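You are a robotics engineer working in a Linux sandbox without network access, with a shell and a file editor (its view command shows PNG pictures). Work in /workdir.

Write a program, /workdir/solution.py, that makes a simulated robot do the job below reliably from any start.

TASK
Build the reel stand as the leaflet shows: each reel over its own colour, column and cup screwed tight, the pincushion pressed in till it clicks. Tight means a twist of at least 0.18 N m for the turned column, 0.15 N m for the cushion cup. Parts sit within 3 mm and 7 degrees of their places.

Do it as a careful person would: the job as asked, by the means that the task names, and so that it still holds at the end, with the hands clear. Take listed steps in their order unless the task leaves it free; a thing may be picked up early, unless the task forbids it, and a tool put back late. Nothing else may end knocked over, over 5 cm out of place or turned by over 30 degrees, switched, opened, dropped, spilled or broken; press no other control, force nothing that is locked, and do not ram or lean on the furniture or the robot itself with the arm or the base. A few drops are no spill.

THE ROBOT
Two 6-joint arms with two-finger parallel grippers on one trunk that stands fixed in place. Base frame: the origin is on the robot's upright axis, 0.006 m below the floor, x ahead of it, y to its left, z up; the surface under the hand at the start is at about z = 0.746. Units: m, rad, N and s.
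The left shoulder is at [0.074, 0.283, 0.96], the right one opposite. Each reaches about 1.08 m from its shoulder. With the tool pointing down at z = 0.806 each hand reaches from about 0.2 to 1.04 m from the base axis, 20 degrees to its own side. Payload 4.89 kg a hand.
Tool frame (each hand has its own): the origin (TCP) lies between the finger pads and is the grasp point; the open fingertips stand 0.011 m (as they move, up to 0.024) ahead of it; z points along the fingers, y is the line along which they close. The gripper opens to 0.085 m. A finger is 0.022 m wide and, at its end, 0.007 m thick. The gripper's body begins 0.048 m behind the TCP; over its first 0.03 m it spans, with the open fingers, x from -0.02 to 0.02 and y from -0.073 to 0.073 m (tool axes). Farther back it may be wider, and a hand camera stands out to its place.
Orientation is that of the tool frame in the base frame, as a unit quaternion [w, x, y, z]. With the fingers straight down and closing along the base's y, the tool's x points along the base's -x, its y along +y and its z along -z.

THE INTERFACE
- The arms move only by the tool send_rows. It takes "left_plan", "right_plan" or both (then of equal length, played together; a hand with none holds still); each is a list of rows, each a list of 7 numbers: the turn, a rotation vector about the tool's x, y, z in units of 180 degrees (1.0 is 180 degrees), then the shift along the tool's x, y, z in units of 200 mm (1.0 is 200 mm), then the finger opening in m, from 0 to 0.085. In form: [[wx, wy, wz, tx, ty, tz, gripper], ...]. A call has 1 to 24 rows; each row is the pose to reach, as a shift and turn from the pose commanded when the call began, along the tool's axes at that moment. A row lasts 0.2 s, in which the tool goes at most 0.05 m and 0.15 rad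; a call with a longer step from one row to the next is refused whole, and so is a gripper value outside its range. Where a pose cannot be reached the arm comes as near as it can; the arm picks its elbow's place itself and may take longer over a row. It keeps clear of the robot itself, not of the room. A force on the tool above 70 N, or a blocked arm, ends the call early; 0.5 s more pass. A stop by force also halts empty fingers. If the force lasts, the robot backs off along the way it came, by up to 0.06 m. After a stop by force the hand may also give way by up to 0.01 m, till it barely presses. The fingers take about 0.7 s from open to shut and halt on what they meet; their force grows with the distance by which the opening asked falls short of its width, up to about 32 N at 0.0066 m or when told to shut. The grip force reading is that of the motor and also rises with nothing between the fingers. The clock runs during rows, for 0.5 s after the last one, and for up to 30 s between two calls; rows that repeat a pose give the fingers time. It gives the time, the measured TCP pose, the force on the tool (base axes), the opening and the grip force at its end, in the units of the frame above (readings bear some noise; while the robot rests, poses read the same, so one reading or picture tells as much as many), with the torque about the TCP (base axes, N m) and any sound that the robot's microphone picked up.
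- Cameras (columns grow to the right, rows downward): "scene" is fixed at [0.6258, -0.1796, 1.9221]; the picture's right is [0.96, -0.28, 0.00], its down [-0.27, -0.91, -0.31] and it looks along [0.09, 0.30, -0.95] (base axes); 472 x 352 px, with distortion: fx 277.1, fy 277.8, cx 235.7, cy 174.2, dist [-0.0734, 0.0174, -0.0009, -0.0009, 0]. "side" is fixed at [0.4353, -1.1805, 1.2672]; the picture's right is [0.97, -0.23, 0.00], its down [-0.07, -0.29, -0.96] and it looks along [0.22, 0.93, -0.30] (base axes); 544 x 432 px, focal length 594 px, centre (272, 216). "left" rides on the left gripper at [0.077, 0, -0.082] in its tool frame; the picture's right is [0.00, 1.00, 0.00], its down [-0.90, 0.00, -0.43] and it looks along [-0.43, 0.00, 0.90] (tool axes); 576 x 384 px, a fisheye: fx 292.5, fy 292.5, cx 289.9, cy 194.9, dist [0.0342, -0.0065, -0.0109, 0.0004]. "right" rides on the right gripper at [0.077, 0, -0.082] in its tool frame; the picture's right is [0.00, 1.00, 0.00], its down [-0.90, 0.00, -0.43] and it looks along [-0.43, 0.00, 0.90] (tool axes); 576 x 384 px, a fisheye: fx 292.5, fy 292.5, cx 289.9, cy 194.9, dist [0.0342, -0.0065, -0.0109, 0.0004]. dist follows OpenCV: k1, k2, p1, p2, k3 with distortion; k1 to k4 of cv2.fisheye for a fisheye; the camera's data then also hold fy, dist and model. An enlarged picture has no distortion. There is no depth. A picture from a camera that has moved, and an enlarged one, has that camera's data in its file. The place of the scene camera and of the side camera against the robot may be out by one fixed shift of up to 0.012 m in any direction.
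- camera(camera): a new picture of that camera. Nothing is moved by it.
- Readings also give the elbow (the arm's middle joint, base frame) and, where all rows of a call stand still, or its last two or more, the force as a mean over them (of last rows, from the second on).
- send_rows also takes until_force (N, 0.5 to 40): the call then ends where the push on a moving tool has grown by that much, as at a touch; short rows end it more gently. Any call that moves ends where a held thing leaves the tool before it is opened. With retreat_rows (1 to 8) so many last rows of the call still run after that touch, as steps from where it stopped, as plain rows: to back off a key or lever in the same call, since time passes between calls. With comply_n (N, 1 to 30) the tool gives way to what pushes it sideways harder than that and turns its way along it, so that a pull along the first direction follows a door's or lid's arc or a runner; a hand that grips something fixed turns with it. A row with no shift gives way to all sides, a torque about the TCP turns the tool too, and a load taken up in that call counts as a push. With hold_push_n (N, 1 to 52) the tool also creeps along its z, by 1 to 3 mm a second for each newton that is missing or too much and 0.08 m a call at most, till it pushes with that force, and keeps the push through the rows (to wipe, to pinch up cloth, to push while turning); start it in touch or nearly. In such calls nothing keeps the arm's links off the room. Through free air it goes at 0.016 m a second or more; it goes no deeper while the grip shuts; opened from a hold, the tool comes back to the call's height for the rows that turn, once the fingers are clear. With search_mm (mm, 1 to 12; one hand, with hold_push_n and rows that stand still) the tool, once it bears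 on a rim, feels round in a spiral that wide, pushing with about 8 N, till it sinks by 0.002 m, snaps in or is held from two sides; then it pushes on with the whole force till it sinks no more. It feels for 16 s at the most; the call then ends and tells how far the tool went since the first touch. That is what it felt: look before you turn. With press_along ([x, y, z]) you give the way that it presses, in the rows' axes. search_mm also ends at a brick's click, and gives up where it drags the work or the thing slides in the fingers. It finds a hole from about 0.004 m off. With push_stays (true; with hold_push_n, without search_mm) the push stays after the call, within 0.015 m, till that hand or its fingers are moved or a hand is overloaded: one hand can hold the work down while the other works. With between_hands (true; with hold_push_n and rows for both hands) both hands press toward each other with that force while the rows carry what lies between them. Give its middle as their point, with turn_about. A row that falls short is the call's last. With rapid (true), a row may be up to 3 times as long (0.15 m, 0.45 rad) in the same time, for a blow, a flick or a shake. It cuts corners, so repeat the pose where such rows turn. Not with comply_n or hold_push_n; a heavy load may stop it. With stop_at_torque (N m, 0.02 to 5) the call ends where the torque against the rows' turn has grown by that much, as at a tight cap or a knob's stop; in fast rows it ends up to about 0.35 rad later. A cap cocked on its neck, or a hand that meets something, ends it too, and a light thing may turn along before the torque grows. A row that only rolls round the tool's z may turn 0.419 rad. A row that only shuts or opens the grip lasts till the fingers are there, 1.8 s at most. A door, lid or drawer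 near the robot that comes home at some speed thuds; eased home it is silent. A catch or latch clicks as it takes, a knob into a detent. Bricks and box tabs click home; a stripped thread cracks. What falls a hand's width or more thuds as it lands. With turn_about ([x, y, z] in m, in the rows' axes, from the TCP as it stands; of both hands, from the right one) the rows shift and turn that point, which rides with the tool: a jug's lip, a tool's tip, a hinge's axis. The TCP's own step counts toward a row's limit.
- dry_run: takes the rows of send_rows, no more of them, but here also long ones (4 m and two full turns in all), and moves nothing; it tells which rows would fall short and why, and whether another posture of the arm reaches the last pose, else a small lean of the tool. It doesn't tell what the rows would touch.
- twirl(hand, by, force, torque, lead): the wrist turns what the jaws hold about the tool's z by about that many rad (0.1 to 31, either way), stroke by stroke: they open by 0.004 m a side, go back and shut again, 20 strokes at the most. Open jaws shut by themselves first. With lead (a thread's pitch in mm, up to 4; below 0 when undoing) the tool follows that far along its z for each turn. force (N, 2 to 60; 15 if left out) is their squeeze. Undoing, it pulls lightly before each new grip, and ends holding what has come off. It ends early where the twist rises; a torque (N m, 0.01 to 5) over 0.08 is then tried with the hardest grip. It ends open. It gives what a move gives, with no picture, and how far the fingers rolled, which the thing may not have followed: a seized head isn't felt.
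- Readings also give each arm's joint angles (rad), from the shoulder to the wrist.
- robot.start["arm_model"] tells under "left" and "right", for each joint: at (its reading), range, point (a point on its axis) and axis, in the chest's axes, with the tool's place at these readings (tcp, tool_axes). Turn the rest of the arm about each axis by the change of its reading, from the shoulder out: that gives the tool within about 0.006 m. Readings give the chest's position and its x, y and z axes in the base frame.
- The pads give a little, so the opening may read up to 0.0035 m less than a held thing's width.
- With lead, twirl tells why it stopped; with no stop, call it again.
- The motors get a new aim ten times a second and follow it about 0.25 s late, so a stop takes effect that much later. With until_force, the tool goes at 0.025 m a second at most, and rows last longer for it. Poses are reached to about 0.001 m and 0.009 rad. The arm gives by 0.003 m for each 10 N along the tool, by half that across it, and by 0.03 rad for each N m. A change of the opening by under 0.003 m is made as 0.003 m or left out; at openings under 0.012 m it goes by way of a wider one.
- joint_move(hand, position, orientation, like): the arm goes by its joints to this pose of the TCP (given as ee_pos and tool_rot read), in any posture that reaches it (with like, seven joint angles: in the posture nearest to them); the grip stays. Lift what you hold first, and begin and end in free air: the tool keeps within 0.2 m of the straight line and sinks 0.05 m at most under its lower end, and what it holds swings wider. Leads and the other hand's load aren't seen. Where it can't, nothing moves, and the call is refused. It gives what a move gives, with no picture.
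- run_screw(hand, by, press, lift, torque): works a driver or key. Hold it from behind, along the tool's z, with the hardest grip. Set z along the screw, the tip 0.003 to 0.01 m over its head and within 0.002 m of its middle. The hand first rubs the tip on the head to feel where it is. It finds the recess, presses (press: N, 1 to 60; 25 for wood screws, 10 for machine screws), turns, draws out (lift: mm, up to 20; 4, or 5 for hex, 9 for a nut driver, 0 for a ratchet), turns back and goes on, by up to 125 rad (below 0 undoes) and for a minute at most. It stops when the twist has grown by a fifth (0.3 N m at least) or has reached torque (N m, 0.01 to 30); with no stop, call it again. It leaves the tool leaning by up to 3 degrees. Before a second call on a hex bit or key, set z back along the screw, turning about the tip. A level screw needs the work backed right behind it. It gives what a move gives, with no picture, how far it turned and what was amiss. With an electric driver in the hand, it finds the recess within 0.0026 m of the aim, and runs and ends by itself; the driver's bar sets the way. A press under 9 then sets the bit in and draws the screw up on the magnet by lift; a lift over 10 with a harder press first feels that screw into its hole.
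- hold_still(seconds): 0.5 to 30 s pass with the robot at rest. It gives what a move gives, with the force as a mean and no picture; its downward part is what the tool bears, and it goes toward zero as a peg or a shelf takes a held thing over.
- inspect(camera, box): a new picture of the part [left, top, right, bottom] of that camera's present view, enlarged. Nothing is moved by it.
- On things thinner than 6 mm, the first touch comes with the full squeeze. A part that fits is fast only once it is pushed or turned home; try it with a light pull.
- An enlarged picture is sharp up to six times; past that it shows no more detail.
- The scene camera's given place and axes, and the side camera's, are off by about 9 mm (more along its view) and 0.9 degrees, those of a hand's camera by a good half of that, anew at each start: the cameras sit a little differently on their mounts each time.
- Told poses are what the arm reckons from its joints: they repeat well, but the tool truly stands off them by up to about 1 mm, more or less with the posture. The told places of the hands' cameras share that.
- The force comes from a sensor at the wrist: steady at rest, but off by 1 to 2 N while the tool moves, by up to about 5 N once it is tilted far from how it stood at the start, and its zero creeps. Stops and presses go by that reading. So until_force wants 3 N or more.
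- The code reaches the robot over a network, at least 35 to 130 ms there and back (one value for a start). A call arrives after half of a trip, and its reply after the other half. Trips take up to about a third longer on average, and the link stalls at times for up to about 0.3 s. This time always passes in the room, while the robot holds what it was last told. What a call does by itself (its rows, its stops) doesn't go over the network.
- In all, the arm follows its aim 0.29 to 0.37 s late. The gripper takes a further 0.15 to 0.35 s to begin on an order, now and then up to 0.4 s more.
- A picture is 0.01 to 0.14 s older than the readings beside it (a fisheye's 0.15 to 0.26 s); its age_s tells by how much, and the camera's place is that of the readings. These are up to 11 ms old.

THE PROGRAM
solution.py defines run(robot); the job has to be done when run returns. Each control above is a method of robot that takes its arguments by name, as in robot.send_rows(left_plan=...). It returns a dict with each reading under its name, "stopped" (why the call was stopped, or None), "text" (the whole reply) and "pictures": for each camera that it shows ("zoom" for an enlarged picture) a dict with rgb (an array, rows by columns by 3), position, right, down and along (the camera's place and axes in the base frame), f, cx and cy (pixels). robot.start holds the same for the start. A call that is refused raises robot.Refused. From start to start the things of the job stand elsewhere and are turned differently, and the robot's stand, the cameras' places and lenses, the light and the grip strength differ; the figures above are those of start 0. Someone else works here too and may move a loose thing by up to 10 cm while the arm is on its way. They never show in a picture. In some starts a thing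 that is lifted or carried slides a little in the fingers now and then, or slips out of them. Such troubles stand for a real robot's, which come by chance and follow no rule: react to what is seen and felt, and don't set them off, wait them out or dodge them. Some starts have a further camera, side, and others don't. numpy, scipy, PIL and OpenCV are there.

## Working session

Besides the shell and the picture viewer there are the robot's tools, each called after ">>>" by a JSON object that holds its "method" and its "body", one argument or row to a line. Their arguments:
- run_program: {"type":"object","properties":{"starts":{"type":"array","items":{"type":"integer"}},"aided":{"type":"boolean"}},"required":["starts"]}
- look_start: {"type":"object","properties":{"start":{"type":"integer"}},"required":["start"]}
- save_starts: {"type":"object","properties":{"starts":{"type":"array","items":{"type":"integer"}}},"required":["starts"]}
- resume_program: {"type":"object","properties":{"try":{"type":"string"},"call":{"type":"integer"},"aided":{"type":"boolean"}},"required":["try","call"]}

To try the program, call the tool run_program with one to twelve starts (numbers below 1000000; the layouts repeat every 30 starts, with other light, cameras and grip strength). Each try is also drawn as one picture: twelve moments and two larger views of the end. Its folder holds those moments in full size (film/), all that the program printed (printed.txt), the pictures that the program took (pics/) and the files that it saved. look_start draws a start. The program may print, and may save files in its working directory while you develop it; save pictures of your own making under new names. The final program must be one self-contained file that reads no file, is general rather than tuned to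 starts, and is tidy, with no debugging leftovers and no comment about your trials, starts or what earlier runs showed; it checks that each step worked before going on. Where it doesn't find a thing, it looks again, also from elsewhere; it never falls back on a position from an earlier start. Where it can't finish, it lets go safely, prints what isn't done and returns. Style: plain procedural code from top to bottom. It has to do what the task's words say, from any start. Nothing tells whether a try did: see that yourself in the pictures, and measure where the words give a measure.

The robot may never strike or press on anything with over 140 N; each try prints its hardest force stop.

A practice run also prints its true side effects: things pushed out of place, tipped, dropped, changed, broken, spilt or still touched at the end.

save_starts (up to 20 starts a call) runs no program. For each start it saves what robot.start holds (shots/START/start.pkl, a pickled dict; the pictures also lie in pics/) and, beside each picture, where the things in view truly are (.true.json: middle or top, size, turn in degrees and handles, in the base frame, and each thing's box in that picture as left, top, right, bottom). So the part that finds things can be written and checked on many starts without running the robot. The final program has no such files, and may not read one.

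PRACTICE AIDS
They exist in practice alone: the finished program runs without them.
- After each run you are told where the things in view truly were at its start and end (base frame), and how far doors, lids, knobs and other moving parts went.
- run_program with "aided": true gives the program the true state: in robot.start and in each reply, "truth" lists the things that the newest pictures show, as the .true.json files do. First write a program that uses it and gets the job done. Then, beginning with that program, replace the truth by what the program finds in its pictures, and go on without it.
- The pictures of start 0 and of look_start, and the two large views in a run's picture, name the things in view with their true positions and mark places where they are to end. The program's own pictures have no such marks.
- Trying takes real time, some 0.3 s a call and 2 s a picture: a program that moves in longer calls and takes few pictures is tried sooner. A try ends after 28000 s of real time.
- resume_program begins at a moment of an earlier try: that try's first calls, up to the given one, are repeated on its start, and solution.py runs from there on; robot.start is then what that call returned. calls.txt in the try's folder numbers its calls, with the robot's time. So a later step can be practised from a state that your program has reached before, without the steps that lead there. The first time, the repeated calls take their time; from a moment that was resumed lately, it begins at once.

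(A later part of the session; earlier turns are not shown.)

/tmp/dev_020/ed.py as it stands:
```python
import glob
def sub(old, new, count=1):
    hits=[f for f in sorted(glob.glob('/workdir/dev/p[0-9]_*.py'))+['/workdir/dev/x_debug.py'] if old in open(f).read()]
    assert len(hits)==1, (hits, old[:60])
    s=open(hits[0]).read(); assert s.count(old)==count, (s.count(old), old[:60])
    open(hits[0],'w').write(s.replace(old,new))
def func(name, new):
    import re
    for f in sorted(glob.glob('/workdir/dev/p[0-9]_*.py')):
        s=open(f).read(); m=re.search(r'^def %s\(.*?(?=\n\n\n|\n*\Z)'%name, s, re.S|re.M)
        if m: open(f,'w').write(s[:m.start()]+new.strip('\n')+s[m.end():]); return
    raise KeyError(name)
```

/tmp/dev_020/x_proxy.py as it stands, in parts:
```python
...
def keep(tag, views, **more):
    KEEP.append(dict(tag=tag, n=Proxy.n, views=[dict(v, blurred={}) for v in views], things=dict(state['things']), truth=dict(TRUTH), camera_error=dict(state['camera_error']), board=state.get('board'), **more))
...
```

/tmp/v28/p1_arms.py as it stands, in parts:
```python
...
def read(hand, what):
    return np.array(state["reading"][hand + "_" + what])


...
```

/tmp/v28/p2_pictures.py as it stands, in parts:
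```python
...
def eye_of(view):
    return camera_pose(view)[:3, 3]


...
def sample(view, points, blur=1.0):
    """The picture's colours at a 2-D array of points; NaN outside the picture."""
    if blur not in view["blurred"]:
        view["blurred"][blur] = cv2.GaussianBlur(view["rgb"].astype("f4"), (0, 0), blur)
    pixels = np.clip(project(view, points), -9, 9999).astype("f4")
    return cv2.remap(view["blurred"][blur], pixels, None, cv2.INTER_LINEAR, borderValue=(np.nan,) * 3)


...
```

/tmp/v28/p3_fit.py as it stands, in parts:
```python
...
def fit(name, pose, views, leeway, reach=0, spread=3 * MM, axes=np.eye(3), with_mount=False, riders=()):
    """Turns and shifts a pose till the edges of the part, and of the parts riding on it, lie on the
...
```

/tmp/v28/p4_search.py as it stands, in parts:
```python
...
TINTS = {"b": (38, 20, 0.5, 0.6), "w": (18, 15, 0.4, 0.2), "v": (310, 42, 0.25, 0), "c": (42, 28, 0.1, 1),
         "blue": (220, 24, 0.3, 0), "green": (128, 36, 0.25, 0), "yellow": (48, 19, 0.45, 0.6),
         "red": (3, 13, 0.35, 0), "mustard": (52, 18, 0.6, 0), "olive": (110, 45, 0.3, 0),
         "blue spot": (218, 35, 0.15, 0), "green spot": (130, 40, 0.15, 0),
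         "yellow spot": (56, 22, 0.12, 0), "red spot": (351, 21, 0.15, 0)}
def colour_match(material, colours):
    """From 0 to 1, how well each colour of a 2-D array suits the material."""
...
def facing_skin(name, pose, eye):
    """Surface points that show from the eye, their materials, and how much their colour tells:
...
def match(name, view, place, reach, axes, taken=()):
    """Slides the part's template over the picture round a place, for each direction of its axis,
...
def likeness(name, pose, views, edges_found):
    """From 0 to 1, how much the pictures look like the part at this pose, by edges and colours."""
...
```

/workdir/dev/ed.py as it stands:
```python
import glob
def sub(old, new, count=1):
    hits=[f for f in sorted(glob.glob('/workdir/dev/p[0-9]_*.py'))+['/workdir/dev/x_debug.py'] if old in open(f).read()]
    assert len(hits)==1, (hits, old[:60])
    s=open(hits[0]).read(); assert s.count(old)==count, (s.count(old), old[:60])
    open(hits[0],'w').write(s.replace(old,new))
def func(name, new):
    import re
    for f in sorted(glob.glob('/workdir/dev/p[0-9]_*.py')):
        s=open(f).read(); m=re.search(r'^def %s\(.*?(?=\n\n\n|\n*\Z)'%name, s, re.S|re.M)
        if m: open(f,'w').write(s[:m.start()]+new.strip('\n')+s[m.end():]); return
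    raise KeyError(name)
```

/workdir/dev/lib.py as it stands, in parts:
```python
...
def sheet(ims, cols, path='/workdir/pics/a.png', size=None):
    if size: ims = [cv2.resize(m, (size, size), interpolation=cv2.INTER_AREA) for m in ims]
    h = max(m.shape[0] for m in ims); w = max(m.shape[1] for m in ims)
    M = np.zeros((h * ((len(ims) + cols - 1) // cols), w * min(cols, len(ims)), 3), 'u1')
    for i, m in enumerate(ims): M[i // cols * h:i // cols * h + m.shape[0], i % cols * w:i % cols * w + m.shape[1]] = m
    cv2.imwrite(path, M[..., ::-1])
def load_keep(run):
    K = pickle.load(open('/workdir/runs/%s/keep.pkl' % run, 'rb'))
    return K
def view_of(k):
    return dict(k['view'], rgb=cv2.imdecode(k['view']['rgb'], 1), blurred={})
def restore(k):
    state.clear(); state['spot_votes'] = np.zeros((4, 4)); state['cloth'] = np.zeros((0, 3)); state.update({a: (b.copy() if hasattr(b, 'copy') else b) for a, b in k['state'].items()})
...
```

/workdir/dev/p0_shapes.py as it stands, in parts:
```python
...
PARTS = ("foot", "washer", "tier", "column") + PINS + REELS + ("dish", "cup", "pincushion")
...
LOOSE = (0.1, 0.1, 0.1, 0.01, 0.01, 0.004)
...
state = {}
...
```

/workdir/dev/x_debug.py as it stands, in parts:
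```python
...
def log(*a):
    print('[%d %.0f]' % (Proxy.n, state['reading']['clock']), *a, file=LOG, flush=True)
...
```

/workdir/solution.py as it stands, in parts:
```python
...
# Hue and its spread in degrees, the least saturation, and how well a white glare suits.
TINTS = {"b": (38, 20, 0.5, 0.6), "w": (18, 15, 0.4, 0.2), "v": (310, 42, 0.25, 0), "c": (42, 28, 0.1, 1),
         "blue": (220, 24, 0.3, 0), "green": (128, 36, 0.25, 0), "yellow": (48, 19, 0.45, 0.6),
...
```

>>> {"method": "run_program", "body": {
  "starts": [262,263,264,265,266,267,268,269,270,271,272,273],
  "aided": true
}}

```text
start 262: the program ran to its end; ended at 1049 s after 418 calls; force stops 0; side effects: none; picture: runs/038_start262/film.png
truly, at the start (base frame, m): iron foot middle [0.657, -0.055, 0.784], turned -111.0 degrees; brass washer middle [0.708, 0.081, 0.753], turned 14.0 degrees; reel tier middle [0.839, 0.338, 0.762], turned -75.0 degrees; button dish middle [0.794, 0.182, 0.755], turned 90.0 degrees; reel pin middle [0.773, -0.213, 0.777], turned -95.0 degrees; cotton reel middle [0.551, -0.375, 0.753], turned -97.0 degrees; reel pin middle [0.823, -0.218, 0.777], turned -95.0 degrees; cotton reel middle [0.727, -0.241, 0.765], turned 81.0 degrees; reel pin middle [0.768, -0.263, 0.777], turned -95.0 degrees; cotton reel middle [0.66, -0.226, 0.765], turned -10.0 degrees; reel pin middle [0.818, -0.267, 0.777], turned -95.0 degrees; cotton reel middle [0.666, -0.467, 0.765], turned 72.0 degrees; turned column middle [0.799, -0.167, 0.762], turned 151.0 degrees; cushion cup middle [0.672, 0.269, 0.766], turned 163.0 degrees; velvet pincushion middle [0.586, -0.293, 0.766], turned -76.0 degrees; folded blue top middle [0.948, -0.536, 0.777],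 turned -94.0 degrees
truly, at the end (base frame, m): iron foot middle [0.657, -0.055, 0.784], turned -112.0 degrees; brass washer middle [0.657, -0.054, 0.775], turned 0.0 degrees; reel tier middle [0.658, -0.055, 0.793], turned -105.0 degrees; button dish middle [0.658, -0.055, 0.88], turned 72.0 degrees; reel pin middle [0.702, -0.029, 0.809], turned -81.0 degrees; cotton reel middle [0.631, -0.01, 0.811], turned -71.0 degrees; reel pin middle [0.613, -0.081, 0.809], turned -81.0 degrees; cotton reel middle [0.612, -0.081, 0.811], turned 96.0 degrees; reel pin middle [0.631, -0.01, 0.809], turned -124.0 degrees; cotton reel middle [0.683, -0.099, 0.811], turned -55.0 degrees; reel pin middle [0.683, -0.1, 0.809], turned -140.0 degrees; cotton reel middle [0.702, -0.029, 0.811], turned 118.0 degrees; turned column middle [0.657, -0.055, 0.847], turned 14.0 degrees; cushion cup middle [0.657, -0.055, 0.896], turned 121.0 degrees; velvet pincushion middle [0.657, -0.055, 0.923], turned -47.0 degrees
The reel stand is built.

start 263: the program ran to its end; ended at 1053 s after 411 calls; force stops 0; side effects: none; picture: runs/038_start263/film.png
truly, at the start (base frame, m): iron foot middle [0.649, 0.336, 0.782], turned 31.0 degrees; brass washer middle [0.791, 0.473, 0.751], turned -157.0 degrees; reel tier middle [0.55, 0.744, 0.76], turned 22.0 degrees; button dish middle [0.462, 0.566, 0.753], turned 111.0 degrees; reel pin middle [0.835, 0.289, 0.775], turned -58.0 degrees; cotton reel middle [0.649, 0.213, 0.758], turned -175.0 degrees; reel pin middle [0.877, 0.316, 0.775], turned -58.0 degrees; cotton reel middle [0.721, 0.198, 0.763], turned 127.0 degrees; reel pin middle [0.862, 0.247, 0.775], turned -58.0 degrees; cotton reel middle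 [0.895, 0.086, 0.763], turned 8.0 degrees; reel pin middle [0.904, 0.274, 0.775], turned -58.0 degrees; cotton reel middle [0.891, 0.02, 0.763], turned -40.0 degrees; turned column middle [0.763, 0.545, 0.76], turned -23.0 degrees; cushion cup middle [0.672, 0.665, 0.764], turned 60.0 degrees; velvet pincushion middle [0.806, 0.038, 0.764], turned 42.0 degrees
truly, at the end (base frame, m): iron foot middle [0.649, 0.336, 0.782], turned 31.0 degrees; brass washer middle [0.65, 0.336, 0.773], turned -157.0 degrees; reel tier middle [0.649, 0.337, 0.791], turned -15.0 degrees; button dish middle [0.649, 0.336, 0.878], turned 60.0 degrees; reel pin middle [0.694, 0.362, 0.807], turned -43.0 degrees; cotton reel middle [0.605, 0.311, 0.809], turned 158.0 degrees; reel pin middle [0.604, 0.311, 0.807], turned -58.0 degrees; cotton reel middle [0.675, 0.293, 0.809], turned 97.0 degrees; cotton reel middle [0.694, 0.363, 0.809], turned 38.0 degrees; reel pin middle [0.675, 0.292, 0.807], turned -87.0 degrees; cotton reel middle [0.623, 0.382, 0.809], turned -55.0 degrees; turned column middle [0.649, 0.336, 0.845], turned -161.0 degrees; cushion cup middle [0.649, 0.336, 0.894], turned 15.0 degrees; velvet pincushion middle [0.649, 0.336, 0.921], turned 72.0 degrees
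The reel stand is built.
STOP:the held thing left the tool@401; notonstand pincushion@410

start 264: the program ran to its end; ended at 1093 s after 441 calls; force stops 0; side effects: none; picture: runs/038_start264/film.png
truly, at the start (base frame, m): iron foot middle [0.639, 0.184, 0.787], turned -111.0 degrees; brass washer middle [0.702, 0.365, 0.756], turned 11.0 degrees; reel tier middle [0.729, 0.573, 0.765], turned -107.0 degrees; button dish middle [0.604, 0.423, 0.758], turned -159.0 degrees; reel pin middle [0.835, 0.011, 0.78], turned -79.0 degrees; cotton reel middle [0.716, 0.017, 0.768], turned -164.0 degrees; reel pin middle [0.884, 0.021, 0.78], turned -79.0 degrees; cotton reel middle [0.651, -0.109, 0.756], turned 95.0 degrees; reel pin middle [0.845, -0.038, 0.78], turned -79.0 degrees; cotton reel middle [0.902, -0.226, 0.768], turned 82.0 degrees; reel pin middle [0.894, -0.028, 0.78], turned -79.0 degrees; cotton reel middle [0.821, -0.159, 0.768], turned 38.0 degrees; turned column middle [0.788, 0.289, 0.765], turned 165.0 degrees; cushion cup middle [0.587, 0.51, 0.769], turned -152.0 degrees; velvet pincushion middle [0.787, -0.002, 0.769], turned 76.0 degrees; grey work board middle [0.762, 0.155, 0.752], turned -79.0 degrees
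truly, at the end (base frame, m): iron foot middle [0.685, 0.156, 0.787], turned -113.0 degrees; brass washer middle [0.685, 0.156, 0.778], turned -6.0 degrees; reel tier middle [0.684, 0.156, 0.796], turned -135.0 degrees; button dish middle [0.684, 0.156, 0.883], turned 64.0 degrees; reel pin middle [0.736, 0.157, 0.812], turned -81.0 degrees; cotton reel middle [0.684, 0.208, 0.814], turned 150.0 degrees; reel pin middle [0.632, 0.156, 0.812], turned -81.0 degrees; cotton reel middle [0.632, 0.155, 0.814], turned -178.0 degrees; reel pin middle [0.684, 0.208, 0.812], turned -95.0 degrees; cotton reel middle [0.685, 0.104, 0.814], turned 126.0 degrees; reel pin middle [0.685, 0.105, 0.812], turned -36.0 degrees; cotton reel middle [0.736, 0.157, 0.814], turned 52.0 degrees; turned column middle [0.685, 0.156, 0.85], turned 0.0 degrees; cushion cup middle [0.685, 0.156, 0.899], turned 138.0 degrees; velvet pincushion middle [0.685, 0.156, 0.926], turned 76.0 degrees
The reel stand is built.
movefail blue reel@246

start 265: the program ran to its end; ended at 1170 s after 443 calls; force stops 0; side effects: none; picture: runs/038_start265/film.png
truly, at the start (base frame, m): iron foot middle [0.694, 0.078, 0.794], turned 80.0 degrees; brass washer middle [0.677, 0.193, 0.763], turned 139.0 degrees; reel tier middle [0.906, 0.38, 0.772], turned 168.0 degrees; button dish middle [0.785, 0.459, 0.755], turned 81.0 degrees; reel pin middle [0.788, -0.167, 0.787], turned -101.0 degrees; cotton reel middle [0.729, -0.283, 0.775], turned 154.0 degrees; reel pin middle [0.837, -0.176, 0.787], turned -101.0 degrees; cotton reel middle [0.825, -0.285, 0.775], turned 65.0 degrees; reel pin middle [0.778, -0.216, 0.787], turned -101.0 degrees; cotton reel middle [0.743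, -0.447, 0.769], turned -170.0 degrees; reel pin middle [0.827, -0.226, 0.787], turned -101.0 degrees; cotton reel middle [0.706, -0.364, 0.775], turned 74.0 degrees; turned column middle [0.9, 0.131, 0.772], turned -160.0 degrees; cushion cup middle [0.947, 0.21, 0.776], turned 71.0 degrees; velvet pincushion middle [0.726, -0.136, 0.776], turned 125.0 degrees; grey work board middle [0.774, -0.006, 0.759], turned -101.0 degrees
truly, at the end (base frame, m): iron foot middle [0.695, 0.078, 0.794], turned 80.0 degrees; brass washer middle [0.695, 0.078, 0.785], turned -176.0 degrees; reel tier middle [0.695, 0.078, 0.803], turned 150.0 degrees; button dish middle [0.695, 0.078, 0.89], turned 0.0 degrees; reel pin middle [0.745, 0.091, 0.819], turned -86.0 degrees; cotton reel middle [0.745, 0.091, 0.821], turned -177.0 degrees; reel pin middle [0.644, 0.065, 0.819], turned -85.0 degrees; cotton reel middle [0.682, 0.127, 0.821], turned 170.0 degrees; reel pin middle [0.682, 0.128, 0.819], turned -1.0 degrees; cotton reel middle [0.644, 0.065, 0.821], turned -35.0 degrees; reel pin middle [0.708, 0.028, 0.819], turned -23.0 degrees; cotton reel middle [0.707, 0.027, 0.821], turned 164.0 degrees; turned column middle [0.695, 0.078, 0.857], turned 49.0 degrees; cushion cup middle [0.695, 0.078, 0.906], turned 41.0 degrees; velvet pincushion middle [0.695, 0.078, 0.933], turned 140.0 degrees
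The reel stand is built.
unseen yellow reel@288; seek yellow reel True@296; STOP:the held thing left the tool@437

start 266: the program ran to its end; ended at 1064 s after 420 calls; force stops 0; side effects: none; picture: runs/038_start266/film.png
truly, at the start (base frame, m): iron foot middle [0.704, -0.121, 0.777], turned 151.0 degrees; brass washer middle [0.647, 0.078, 0.744], turned -73.0 degrees; reel tier middle [0.873, 0.215, 0.756], turned 164.0 degrees; button dish middle [0.71, 0.17, 0.748], turned 102.0 degrees; reel pin middle [0.756, -0.259, 0.771], turned -103.0 degrees; cotton reel middle [0.581, -0.469, 0.759], turned -141.0 degrees; reel pin middle [0.805, -0.271, 0.771], turned -103.0 degrees; cotton reel middle [0.707, -0.252, 0.759], turned 166.0 degrees; reel pin middle [0.744, -0.308, 0.771], turned -103.0 degrees; cotton reel middle [0.677, -0.369, 0.759], turned 120.0 degrees; reel pin middle [0.793, -0.32, 0.771], turned -103.0 degrees; cotton reel middle [0.71, -0.555, 0.747], turned -17.0 degrees; turned column middle [0.869, 0.093, 0.755], turned 30.0 degrees; cushion cup middle [0.711, 0.372, 0.749], turned 30.0 degrees; velvet pincushion middle [0.556, -0.36, 0.76], turned -136.0 degrees; grey work board middle [0.748, -0.098, 0.743], turned -103.0 degrees
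truly, at the end (base frame, m): iron foot middle [0.704, -0.121, 0.777], turned 151.0 degrees; brass washer middle [0.704, -0.121, 0.768], turned -85.0 degrees; reel tier middle [0.704, -0.121, 0.787], turned 120.0 degrees; button dish middle [0.704, -0.121, 0.873], turned 81.0 degrees; reel pin middle [0.754, -0.134, 0.802], turned -88.0 degrees; cotton reel middle [0.754, -0.134, 0.805], turned -126.0 degrees; reel pin middle [0.654, -0.108, 0.802], turned -102.0 degrees; cotton reel middle [0.717, -0.071, 0.805], turned -134.0 degrees; reel pin middle [0.718, -0.071, 0.802], turned -60.0 degrees; cotton reel middle [0.654, -0.108, 0.805], turned 135.0 degrees; reel pin middle [0.69, -0.171, 0.802], turned -45.0 degrees; cotton reel middle [0.69, -0.171, 0.805], turned 96.0 degrees; turned column middle [0.704, -0.121, 0.841], turned 146.0 degrees; cushion cup middle [0.704, -0.121, 0.89], turned -112.0 degrees; velvet pincushion middle [0.704, -0.121, 0.916], turned -106.0 degrees
The reel stand is built.
STOP:the held thing left the tool@414

start 267: the program ran to its end; ended at 1130 s after 442 calls; force stops 0; side effects: none; picture: runs/038_start267/film.png
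truly, at the start (base frame, m): iron foot middle [0.644, -0.185, 0.79], turned 79.0 degrees; brass washer middle [0.676, -0.316, 0.758], turned 111.0 degrees; reel tier middle [0.857, 0.078, 0.768], turned -100.0 degrees; button dish middle [0.854, 0.225, 0.75], turned -51.0 degrees; reel pin middle [0.779, -0.38, 0.783], turned -100.0 degrees; cotton reel middle [0.82, -0.48, 0.771], turned 135.0 degrees; reel pin middle [0.828, -0.389, 0.783], turned -100.0 degrees; cotton reel middle [0.778, -0.339, 0.771], turned -165.0 degrees; reel pin middle [0.77, -0.429, 0.783], turned -100.0 degrees; cotton reel middle [0.685, -0.526, 0.771], turned 153.0 degrees; reel pin middle [0.819, -0.438, 0.783], turned -100.0 degrees; cotton reel middle [0.698, -0.436, 0.771], turned -176.0 degrees; turned column middle [0.734, 0.013, 0.767], turned -171.0 degrees; cushion cup middle [0.715, 0.244, 0.761], turned -81.0 degrees; velvet pincushion middle [0.599, -0.583, 0.772], turned -18.0 degrees; grey work board middle [0.762, -0.22, 0.755], turned -100.0 degrees
truly, at the end (base frame, m): iron foot middle [0.699, -0.147, 0.79], turned 93.0 degrees; brass washer middle [0.699, -0.146, 0.78], turned 125.0 degrees; reel tier middle [0.699, -0.146, 0.799], turned -120.0 degrees; button dish middle [0.698, -0.147, 0.885], turned -148.0 degrees; reel pin middle [0.749, -0.133, 0.815], turned -70.0 degrees; cotton reel middle [0.686, -0.097, 0.817], turned -48.0 degrees; reel pin middle [0.649, -0.16, 0.815], turned -87.0 degrees; cotton reel middle [0.649, -0.16, 0.817], turned -75.0 degrees; reel pin middle [0.686, -0.097, 0.815], turned -9.0 degrees; cotton reel middle [0.712, -0.196, 0.817], turned 123.0 degrees; reel pin middle [0.712, -0.196, 0.815], turned 0.0 degrees; cotton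 reel middle [0.749, -0.134, 0.817], turned -146.0 degrees; turned column middle [0.699, -0.147, 0.853], turned -38.0 degrees; cushion cup middle [0.699, -0.147, 0.902], turned 135.0 degrees; velvet pincushion middle [0.699, -0.147, 0.929], turned 27.0 degrees
The reel stand is built.
slid fourth pin 15 2@237

start 268: the program ran to its end; ended at 1111 s after 419 calls; force stops 0; side effects: none; picture: runs/038_start268/film.png
truly, at the start (base frame, m): iron foot middle [0.723, 0.002, 0.779], turned 42.0 degrees; brass washer middle [0.8, 0.182, 0.748], turned 91.0 degrees; reel tier middle [0.813, 0.428, 0.757], turned -176.0 degrees; button dish middle [0.723, 0.229, 0.75], turned -5.0 degrees; reel pin middle [0.87, -0.151, 0.772], turned -87.0 degrees; cotton reel middle [0.816, -0.449, 0.748], turned 178.0 degrees; reel pin middle [0.92, -0.148, 0.772], turned -87.0 degrees; cotton reel middle [0.923, -0.263, 0.76], turned -43.0 degrees; reel pin middle [0.873, -0.201, 0.772], turned -87.0 degrees; cotton reel middle [0.797, -0.228, 0.76], turned -142.0 degrees; reel pin middle [0.923, -0.198, 0.772], turned -87.0 degrees; cotton reel middle [0.688, -0.405, 0.75], turned -37.0 degrees; turned column middle [0.899, -0.114, 0.757], turned -171.0 degrees; cushion cup middle [0.648, 0.271, 0.751], turned 71.0 degrees; velvet pincushion middle [0.678, -0.305, 0.755], turned -60.0 degrees; grey work board middle [0.817, 0.002, 0.744], turned -87.0 degrees
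truly, at the end (base frame, m): iron foot middle [0.723, 0.002, 0.779], turned 42.0 degrees; brass washer middle [0.724, 0.001, 0.77], turned 76.0 degrees; reel tier middle [0.724, 0.002, 0.788], turned 150.0 degrees; button dish middle [0.723, 0.002, 0.875], turned -38.0 degrees; reel pin middle [0.774, 0.016, 0.804], turned -73.0 degrees; cotton reel middle [0.774, 0.015, 0.806], turned 90.0 degrees; reel pin middle [0.673, -0.012, 0.804], turned -73.0 degrees; cotton reel middle [0.709, 0.051, 0.806], turned 47.0 degrees; reel pin middle [0.71, 0.052, 0.804], turned -12.0 degrees; cotton reel middle [0.673, -0.012, 0.806], turned -112.0 degrees; reel pin middle [0.737, -0.049, 0.804], turned -45.0 degrees; cotton reel middle [0.738, -0.049, 0.806], turned 38.0 degrees; turned column middle [0.723, 0.002, 0.842], turned 37.0 degrees; cushion cup middle [0.723, 0.002, 0.891], turned 29.0 degrees; velvet pincushion middle [0.723, 0.002, 0.918], turned -44.0 degrees
The reel stand is built.
STOP:the held thing left the tool@413

start 269: the program ran to its end; ended at 1246 s after 501 calls; force stops 0; side effects: none; picture: runs/038_start269/film.png
truly, at the start (base frame, m): iron foot middle [0.493, 0.116, 0.788], turned 67.0 degrees; brass washer middle [0.731, 0.246, 0.758], turned 103.0 degrees; reel tier middle [0.796, 0.405, 0.768], turned 76.0 degrees; button dish middle [0.611, 0.381, 0.76], turned 49.0 degrees; reel pin middle [0.637, -0.088, 0.783], turned -105.0 degrees; cotton reel middle [0.552, -0.229, 0.771], turned -154.0 degrees; reel pin middle [0.685, -0.101, 0.783], turned -105.0 degrees; cotton reel middle [0.403, -0.319, 0.765], turned 91.0 degrees; reel pin middle [0.624, -0.137, 0.783], turned -105.0 degrees; cotton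 reel middle [0.58, -0.382, 0.759], turned -14.0 degrees; reel pin middle [0.673, -0.149, 0.783], turned -105.0 degrees; cotton reel middle [0.734, -0.209, 0.759], turned 72.0 degrees; turned column middle [0.822, 0.198, 0.762], turned 5.0 degrees; cushion cup middle [0.687, 0.516, 0.762], turned 136.0 degrees; velvet pincushion middle [0.508, -0.312, 0.772], turned -19.0 degrees; yellow long-sleeved top middle [0.841, -0.163, 0.773], its own corners (two of the hem, then the upper outer ends) [[0.788, -0.232, 0.746], [0.782, -0.085, 0.748], [0.86, -0.069, 0.754], [0.862, -0.165, 0.747]], the middle of its top edge [0.886, -0.146, 0.768], 17% lying open
truly, at the end (base frame, m): iron foot middle [0.562, 0.106, 0.789], turned 36.0 degrees; brass washer middle [0.563, 0.106, 0.78], turned 88.0 degrees; reel tier middle [0.563, 0.106, 0.799], turned 45.0 degrees; button dish middle [0.562, 0.106, 0.885], turned 17.0 degrees; reel pin middle [0.615, 0.106, 0.814], turned -90.0 degrees; cotton reel middle [0.562, 0.054, 0.817], turned -94.0 degrees; reel pin middle [0.511, 0.106, 0.814], turned -104.0 degrees; cotton reel middle [0.614, 0.106, 0.817], turned 13.0 degrees; reel pin middle [0.563, 0.158, 0.814], turned -80.0 degrees; cotton reel middle [0.562, 0.158, 0.817], turned 89.0 degrees; reel pin middle [0.562, 0.054, 0.814], turned -28.0 degrees; cotton reel middle [0.51, 0.106, 0.817], turned 154.0 degrees; turned column middle [0.562, 0.106, 0.853], turned 173.0 degrees; cushion cup middle [0.562, 0.106, 0.902], turned 81.0 degrees; velvet pincushion middle [0.562, 0.106, 0.928], turned 11.0 degrees
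The reel stand is built.

start 270: the program ran to its end; ended at 1186 s after 462 calls; force stops 0; side effects: none; picture: runs/038_start270/film.png
truly, at the start (base frame, m): iron foot middle [0.868, 0.067, 0.781], turned 41.0 degrees; brass washer middle [0.706, 0.289, 0.75], turned 89.0 degrees; reel tier middle [0.821, 0.394, 0.759], turned -82.0 degrees; button dish middle [0.601, 0.433, 0.742], turned 66.0 degrees; reel pin middle [0.891, -0.065, 0.774], turned -82.0 degrees; cotton reel middle [0.835, -0.201, 0.762], turned 166.0 degrees; reel pin middle [0.941, -0.058, 0.774], turned -82.0 degrees; cotton reel middle [0.763, -0.288, 0.762], turned 144.0 degrees; reel pin middle [0.898, -0.115, 0.774], turned -82.0 degrees; cotton reel middle [0.943, -0.297, 0.762], turned -80.0 degrees; reel pin middle [0.948, -0.108, 0.774], turned -82.0 degrees; cotton reel middle [0.766, -0.094, 0.762], turned 138.0 degrees; turned column middle [0.915, 0.188, 0.759], turned -91.0 degrees; cushion cup middle [0.692, 0.456, 0.763], turned 24.0 degrees; velvet pincushion middle [0.637, 0.185, 0.756], turned -36.0 degrees; grey work board middle [0.825, 0.082, 0.746], turned -82.0 degrees
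truly, at the end (base frame, m): iron foot middle [0.753, 0.055, 0.781], turned 56.0 degrees; brass washer middle [0.753, 0.055, 0.772], turned 73.0 degrees; reel tier middle [0.753, 0.055, 0.79], turned -105.0 degrees; button dish middle [0.753, 0.055, 0.877], turned 30.0 degrees; reel pin middle [0.798, 0.081, 0.806], turned -156.0 degrees; cotton reel middle [0.726, 0.1, 0.808], turned 122.0 degrees; reel pin middle [0.708, 0.029, 0.806], turned -97.0 degrees; cotton reel middle [0.709, 0.029, 0.808], turned 159.0 degrees; reel pin middle [0.727, 0.1, 0.806], turned -66.0 degrees; cotton reel middle [0.779, 0.011, 0.808], turned -110.0 degrees; reel pin middle [0.779, 0.01, 0.806], turned -39.0 degrees; cotton reel middle [0.797, 0.08, 0.808], turned 153.0 degrees; turned column middle [0.753, 0.055, 0.844], turned 162.0 degrees; cushion cup middle [0.753, 0.055, 0.893], turned -21.0 degrees; velvet pincushion middle [0.753, 0.055, 0.92], turned -43.0 degrees
The reel stand is built.
STOP:the held thing left the tool@456

start 271: the program ran to its end; ended at 1070 s after 420 calls; force stops 0; side effects: none; picture: runs/038_start271/film.png
truly, at the start (base frame, m): iron foot middle [0.752, -0.014, 0.787], turned -96.0 degrees; brass washer middle [0.796, 0.165, 0.756], turned 133.0 degrees; reel tier middle [0.725, 0.455, 0.763], turned 90.0 degrees; button dish middle [0.6, 0.26, 0.748], turned 100.0 degrees; reel pin middle [0.813, -0.149, 0.78], turned -91.0 degrees; cotton reel middle [0.878, -0.246, 0.768], turned -126.0 degrees; reel pin middle [0.863, -0.151, 0.78], turned -91.0 degrees; cotton reel middle [0.759, -0.244, 0.768], turned -168.0 degrees; reel pin middle [0.811, -0.199, 0.78], turned -91.0 degrees; cotton reel middle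 [0.632, -0.217, 0.768], turned -31.0 degrees; reel pin middle [0.861, -0.201, 0.78], turned -91.0 degrees; cotton reel middle [0.649, -0.445, 0.757], turned -10.0 degrees; turned column middle [0.879, -0.084, 0.765], turned -102.0 degrees; cushion cup middle [0.629, 0.34, 0.759], turned 12.0 degrees; velvet pincushion middle [0.599, -0.057, 0.762], turned 99.0 degrees; grey work board middle [0.772, 0.007, 0.752], turned -91.0 degrees
truly, at the end (base frame, m): iron foot middle [0.752, -0.014, 0.787], turned -96.0 degrees; brass washer middle [0.753, -0.014, 0.778], turned 162.0 degrees; reel tier middle [0.752, -0.014, 0.796], turned 60.0 degrees; button dish middle [0.752, -0.014, 0.883], turned 80.0 degrees; reel pin middle [0.802, -0.001, 0.812], turned -78.0 degrees; cotton reel middle [0.765, -0.064, 0.814], turned -140.0 degrees; reel pin middle [0.702, -0.028, 0.812], turned -77.0 degrees; cotton reel middle [0.801, 0.0, 0.814], turned -153.0 degrees; reel pin middle [0.738, 0.036, 0.812], turned -18.0 degrees; cotton reel middle [0.739, 0.035, 0.814], turned 59.0 degrees; reel pin middle [0.765, -0.064, 0.812], turned -140.0 degrees; cotton reel middle [0.701, -0.028, 0.814], turned 134.0 degrees; turned column middle [0.752, -0.014, 0.85], turned -158.0 degrees; cushion cup middle [0.752, -0.014, 0.899], turned -17.0 degrees; velvet pincushion middle [0.752, -0.014, 0.926], turned 135.0 degrees
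The reel stand is built.

start 272: the program ran to its end; ended at 1366 s after 539 calls; force stops 0; side effects: none; picture: runs/038_start272/film.png
truly, at the start (base frame, m): iron foot middle [0.616, 0.08, 0.79], turned -133.0 degrees; brass washer middle [0.755, 0.224, 0.758], turned -115.0 degrees; reel tier middle [0.704, 0.511, 0.765], turned 103.0 degrees; button dish middle [0.604, 0.365, 0.76], turned -131.0 degrees; reel pin middle [0.805, -0.088, 0.783], turned -87.0 degrees; cotton reel middle [0.763, -0.217, 0.771], turned -97.0 degrees; reel pin middle [0.855, -0.085, 0.783], turned -87.0 degrees; cotton reel middle [0.932, -0.136, 0.761], turned 83.0 degrees; reel pin middle [0.808, -0.138, 0.783], turned -87.0 degrees; cotton reel middle [0.728, -0.164, 0.771], turned -32.0 degrees; reel pin middle [0.858, -0.135, 0.783], turned -87.0 degrees; cotton reel middle [0.846, -0.044, 0.771], turned 94.0 degrees; turned column middle [0.586, 0.27, 0.762], turned -124.0 degrees; cushion cup middle [0.559, 0.48, 0.762], turned 173.0 degrees; velvet pincushion middle [0.711, -0.428, 0.762], turned 149.0 degrees; grey work board middle [0.751, 0.064, 0.755], turned -87.0 degrees
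truly, at the end (base frame, m): iron foot middle [0.675, 0.09, 0.79], turned -89.0 degrees; brass washer middle [0.676, 0.089, 0.78], turned -127.0 degrees; reel tier middle [0.676, 0.09, 0.799], turned 60.0 degrees; button dish middle [0.676, 0.089, 0.885], turned -162.0 degrees; reel pin middle [0.726, 0.103, 0.815], turned -179.0 degrees; cotton reel middle [0.688, 0.039, 0.817], turned -22.0 degrees; reel pin middle [0.626, 0.077, 0.815], turned -40.0 degrees; cotton reel middle [0.726, 0.102, 0.817], turned 78.0 degrees; reel pin middle [0.663, 0.14, 0.815], turned -59.0 degrees; cotton reel middle [0.662, 0.139, 0.817], turned -2.0 degrees; reel pin middle [0.688, 0.039, 0.815], turned -116.0 degrees; cotton reel middle [0.625, 0.076, 0.817], turned 154.0 degrees; turned column middle [0.675, 0.09, 0.853], turned -9.0 degrees; cushion cup middle [0.675, 0.09, 0.902], turned 116.0 degrees; velvet pincushion middle [0.675, 0.09, 0.929], turned -71.0 degrees
The reel stand is built.
STOP:the held thing left the tool@59; lowerfail foot@59; lost foot@60; lowerfail foot@60; movefail foot@62; STOP:the held thing left the tool@256; lowerfail fourth pin@256; lost fourth pin@257; lowerfail fourth pin@257; movefail fourth pin@259

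start 273: the program ran to its end; ended at 1149 s after 455 calls; force stops 0; side effects: none; picture: runs/038_start273/film.png
truly, at the start (base frame, m): iron foot middle [0.63, -0.119, 0.781], turned 169.0 degrees; brass washer middle [0.666, 0.011, 0.751], turned 86.0 degrees; reel tier middle [0.889, 0.179, 0.761], turned 63.0 degrees; button dish middle [0.899, 0.033, 0.753], turned 87.0 degrees; reel pin middle [0.784, -0.352, 0.776], turned -99.0 degrees; cotton reel middle [0.751, -0.575, 0.764], turned -1.0 degrees; reel pin middle [0.834, -0.36, 0.776], turned -99.0 degrees; cotton reel middle [0.884, -0.268, 0.764], turned 57.0 degrees; reel pin middle [0.776, -0.401, 0.776], turned -99.0 degrees; cotton reel middle [0.665, -0.588, 0.764], turned 102.0 degrees; reel pin middle [0.826, -0.409, 0.776], turned -99.0 degrees; cotton reel middle [0.726, -0.383, 0.764], turned -71.0 degrees; turned column middle [0.899, -0.157, 0.76], turned -173.0 degrees; cushion cup middle [0.637, 0.125, 0.755], turned -23.0 degrees; velvet pincushion middle [0.659, -0.3, 0.765], turned -27.0 degrees
truly, at the end (base frame, m): iron foot middle [0.698, -0.135, 0.782], turned 155.0 degrees; brass washer middle [0.698, -0.135, 0.773], turned 55.0 degrees; reel tier middle [0.698, -0.135, 0.792], turned 0.0 degrees; button dish middle [0.698, -0.134, 0.878], turned 35.0 degrees; reel pin middle [0.735, -0.171, 0.807], turned -100.0 degrees; cotton reel middle [0.661, -0.171, 0.81], turned 44.0 degrees; reel pin middle [0.662, -0.098, 0.807], turned -114.0 degrees; cotton reel middle [0.734, -0.171, 0.81], turned 27.0 degrees; reel pin middle [0.735, -0.098, 0.807], turned -69.0 degrees; cotton reel middle [0.734, -0.099, 0.81], turned 162.0 degrees; reel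 pin middle [0.661, -0.171, 0.807], turned -70.0 degrees; cotton reel middle [0.662, -0.098, 0.81], turned -101.0 degrees; turned column middle [0.698, -0.135, 0.846], turned -37.0 degrees; cushion cup middle [0.698, -0.135, 0.895], turned -85.0 degrees; velvet pincushion middle [0.698, -0.135, 0.921], turned -12.0 degrees
The reel stand is built.
STOP:the held thing left the tool@449
```

```bash
cd /workdir && python3 dev/stats.py 038 | cut -c1-130
```

```text
-examine xy        n202 med 0.76 | 58.03 265@288reel  1.86 269@137column  1.63 265@114column  1.60 272@322reel
-examine z         n202 med 0.40 | 1.50 262@77tier  1.40 262@388pincushion  1.40 269@336reel  1.30 262@298reel
-hold moved        n358 med 0.65 | 15.27 267@237pin  2.70 264@107tier  2.11 267@240pin  2.03 272@182pin
-hold xy           n358 med 0.81 | 2.28 272@287pin  2.12 270@239pin  2.02 272@182pin  1.96 272@226pin
-stand moved       n251 med 0.36 | 2.31 269@467pincushion  1.94 269@291reel  1.80 269@133column  1.58 269@158column
-stand off xy      n251 med 0.36 | 1.13 266@138pin  1.02 271@106tier  1.00 270@342reel  1.00 262@294reel
calib min          n 24 med 0.51 | 0.38 269@34  0.42 264@35  0.45 272@34  0.46 273@34
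examine            n 17 med 0.57 | 0.46 263@49  0.46 270@50  0.49 273@49  0.52 265@49
examine column     n 13 med 0.60 | 0.53 265@114  0.56 270@145  0.56 273@143  0.58 269@137
examine cup        n 12 med 0.66 | 0.52 267@371  0.61 270@396  0.63 263@341  0.64 262@348
examine dish       n 12 med 0.65 | 0.59 270@373  0.63 266@325  0.64 265@349  0.65 262@325
examine foot       n  8 med 0.59 | 0.50 269@62  0.57 273@62  0.58 265@58  0.59 264@50
examine pin        n 50 med 0.60 | 0.52 270@229  0.53 262@209  0.53 270@180  0.53 270@203
examine pincushion n 13 med 0.62 | 0.46 272@510  0.55 266@389  0.58 270@431  0.60 262@388
examine reel       n 53 med 0.71 | 0.15 265@288  0.45 265@296  0.50 263@274  0.52 265@300
examine tier       n 12 med 0.57 | 0.39 270@120  0.45 273@114  0.48 263@81  0.54 262@77
examine washer     n 12 med 0.72 | 0.66 270@96  0.68 269@86  0.70 272@92  0.71 263@57
hold               n358 med 0.69 | 0.40 267@237pin  0.49 262@172pin  0.49 262@219pin  0.49 267@171pin
reach              n205 med 0.72 | 0.02 264@246reel  0.54 269@141column  0.54 269@267pin  0.54 269@66foot
searches           n  3 med 1.00 | 1.00 262@92tier  1.00 270@135tier  1.00 271@100tier
stand column       n 28 med 0.57 | 0.50 270@164  0.51 263@136  0.51 270@176  0.52 262@133
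stand cup          n 24 med 0.64 | 0.52 267@390  0.52 270@427  0.53 267@402  0.56 263@372
stand dish         n 22 med 0.66 | 0.57 265@345  0.58 270@369  0.60 271@329  0.61 270@392
stand pin          n 55 med 0.54 | 0.44 270@225  0.44 270@247  0.45 270@199  0.47 272@272
stand pincushion   n 33 med 0.66 | 0.00 263@410  0.52 267@441  0.54 271@419  0.55 267@431
stand reel         n 52 med 0.65 | 0.47 264@255  0.49 263@292  0.50 273@330  0.52 266@294
stand tier         n 13 med 0.65 | 0.59 270@141  0.64 263@101  0.64 266@96  0.64 271@106
stand washer       n 24 med 0.64 | 0.56 267@77  0.56 270@116  0.57 273@81  0.60 270@92
stand whole        n251 med 0.63 | 0.53 270@427cup  0.54 262@316reel  0.54 264@278reel  0.55 262@294reel
```

```bash
cd /workdir && cat > /tmp/t2.py <<'EOF'
exec(open('/workdir/dev/lib.py').read())
ims=[]
for run,n,name in (('038_start270',120,'tier'),('038_start273',114,'tier'),('038_start263',81,'tier'),('038_start272',510,'pincushion')):
    K=load_keep(run); ks=[k for k in K if k['n']<=n][-2:]; restore([k for k in K if k['n']>n][0]); p=state['things'][name]
    vs=[view_of(k) for k in ks]; p,f=fit(name,p,vs,LOOSE)
    for v,ff in zip(vs,f):
        sk,m,t=facing_skin(name,p,eye_of(v)); c=sample(v,sk[None]); h=cv2.cvtColor(np.nan_to_num(c),cv2.COLOR_RGB2HSV)[0]; h[:,0]=(h[:,0]+180)%360-180
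        print(run,'edges %.2f like %.2f'%(ff,likeness(name,p,[v],[ff])),np.percentile(h,[25,50,75],axis=0).T.round(2).tolist()); ims.append(v['rgb'])
sheet(ims,8,size=170)
EOF
python3 /tmp/t2.py
```

```text
038_start270 edges 0.60 like 0.29 [[-118.38, -3.2, 7.45], [0.1, 0.25, 0.44], [172.31, 206.09, 231.54]]
038_start270 edges 0.63 like 0.44 [[6.5, 8.78, 10.52], [0.56, 0.61, 0.68], [97.53, 134.67, 166.59]]
038_start273 edges 0.67 like 0.35 [[-57.32, -5.69, 6.4], [0.09, 0.28, 0.45], [176.15, 206.45, 229.93]]
038_start273 edges 0.78 like 0.52 [[2.08, 9.18, 11.28], [0.47, 0.54, 0.59], [166.17, 184.8, 200.52]]
038_start263 edges 0.67 like 0.53 [[13.59, 15.49, 17.85], [0.6, 0.66, 0.7], [111.83, 142.83, 162.57]]
038_start263 edges 0.68 like 0.40 [[-30.77, 7.82, 14.26], [0.13, 0.32, 0.51], [133.72, 146.53, 169.78]]
038_start272 edges 0.49 like 0.46 [[-40.05, -31.29, 40.37], [0.33, 0.43, 0.51], [156.75, 173.74, 198.69]]
038_start272 edges 0.53 like 0.44 [[-39.38, -30.14, -11.61], [0.3, 0.39, 0.51], [89.05, 151.8, 193.05]]
```

View /workdir/pics/a.png

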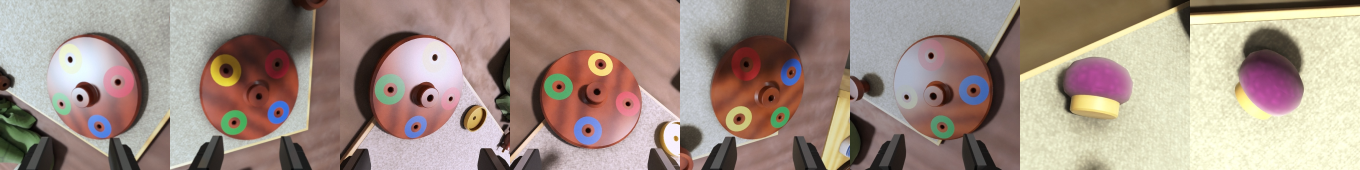

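```bash
cd /workdir && cat > /tmp/t3.py <<'EOF'
exec(open('/workdir/dev/lib.py').read())
import collections,os
R=collections.defaultdict(list); done=set()
for d in sorted(glob.glob('/workdir/runs/0[123]*_start*'))[::-1]:
    run=d.split('/')[-1]; s=run.split('start')[1]
    if s in done or not os.path.exists(d+'/keep.pkl') or os.path.getsize(d+'/log.txt')<10000: continue
    done.add(s); K=load_keep(run)
    for l in open(d+'/log.txt'):
        m=re.match(r'\[(\d+) \d+\] examine (.*?) (left|right) ([\d.]+)',l)
        if m and float(m[4])>.38 and m[2] in PARTS:
            n=int(m[1]); ks=[k for k in K if k['n']<=n][-2:]; nx=[k for k in K if k['n']>n]; name=m[2]
            if not nx or name not in nx[0]['state']['things']: continue
            restore(nx[0]); C=collections.defaultdict(list)
            for k in ks:
                v=view_of(k); sk,mat,t=facing_skin(name,state['things'][name],eye_of(v)); c=np.nan_to_num(sample(v,sk[None]))[0]
                for q in set(mat): C[q].append(np.c_[c,t][mat==q])
            for q in C: R[q].append((s,name,np.vstack(C[q])))
pickle.dump(dict(R),open('/tmp/hues.pkl','wb')); print(len(done))
EOF
python3 /tmp/t3.py; cat > /tmp/t4.py <<'EOF'
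exec(open('/workdir/dev/lib.py').read())
R=pickle.load(open('/tmp/hues.pkl','rb'))
for q,L in R.items():
    rows=[]
    for s,name,a in L:
        c=a[None,:,:3].astype('f4'); h=cv2.cvtColor(c,cv2.COLOR_RGB2HSV)[0]; t=TINTS.get(q,(0,))[0]; hh=(h[:,0]-t+180)%360-180+t
        rows.append([np.median(hh[h[:,1]>=np.median(h[:,1])]),np.median(h[:,1]),np.median(h[:,2]),np.average(colour_match(q,c)[0],weights=a[:,3])])
    P=np.percentile(rows,[0,2,50,98,100],axis=0).T
    print(q,TINTS.get(q),len(L),'hue',P[0].round(),'sat',P[1][[0,1,2,4]],'val',P[2][[0,2,4]].round(),'suit',P[3][:3])
EOF
python3 /tmp/t4.py
```

```text
88
w (18, 15, 0.4, 0.2) 344 hue [ 8.  9. 15. 23. 24.] sat [0.45 0.49 0.66 0.84] val [ 55. 134. 217.] suit [0.49 0.57 0.91]
b (38, 20, 0.5, 0.6) 822 hue [22. 29. 37. 46. 51.] sat [0.49 0.63 0.79 0.97] val [ 32. 165. 253.] suit [0.58 0.8  0.97]
yellow (48, 19, 0.45, 0.6) 141 hue [34. 36. 42. 54. 57.] sat [0.34 0.45 0.69 0.91] val [119. 224. 254.] suit [0.62 0.77 0.92]
c (42, 28, 0.1, 1) 573 hue [ 19.  26.  36.  55. 124.] sat [0.04 0.12 0.32 0.86] val [ 24. 226. 255.] suit [0.   0.85 0.98]
i None 70 hue [-164. -157.   27.  154.  165.] sat [0.02 0.03 0.09 0.24] val [ 46.  78. 113.] suit [0.82 0.84 0.92]
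blue (220, 24, 0.3, 0) 108 hue [213. 214. 221. 231. 232.] sat [0.42 0.45 0.56 0.67] val [ 60. 178. 240.] suit [0.79 0.8  0.93]
green (128, 36, 0.25, 0) 104 hue [102. 109. 126. 145. 149.] sat [0.43 0.44 0.52 0.65] val [ 64. 150. 223.] suit [0.72 0.82 0.92]
red (3, 13, 0.35, 0) 104 hue [-7. -6.  2.  9. 10.] sat [0.56 0.58 0.69 0.91] val [116. 205. 253.] suit [0.65 0.75 0.94]
v (310, 42, 0.25, 0) 116 hue [278. 279. 310. 326. 330.] sat [0.35 0.37 0.44 0.57] val [ 55. 147. 217.] suit [0.47 0.59 0.88]
```

```bash
cd /workdir && python3 - <<'EOF'
exec(open('/workdir/dev/ed.py').read())
sub('"w": (18, 15, 0.4, 0.2), "v": (310, 42, 0.25, 0)','"w": (17, 15, 0.4, 0.2), "v": (306, 42, 0.25, 0)')
EOF
cat dev/p[0-9]_*.py > solution.py && python3 -c "
import ast;ast.parse(open('solution.py').read())" && awk 'length>120' solution.py; wc -l solution.py; grep -n -i -E "truth|open\(|pickle|print|trial|earlier run|debug" solution.py; cp solution.py /tmp/clean39.py; md5sum solution.py
```

```text
1645 solution.py
1645:    print("Not done: " + ", ".join(missing) if missing else "The reel stand is built.")
bcdaaf5881a54125dfda224e46d25e58  solution.py
```

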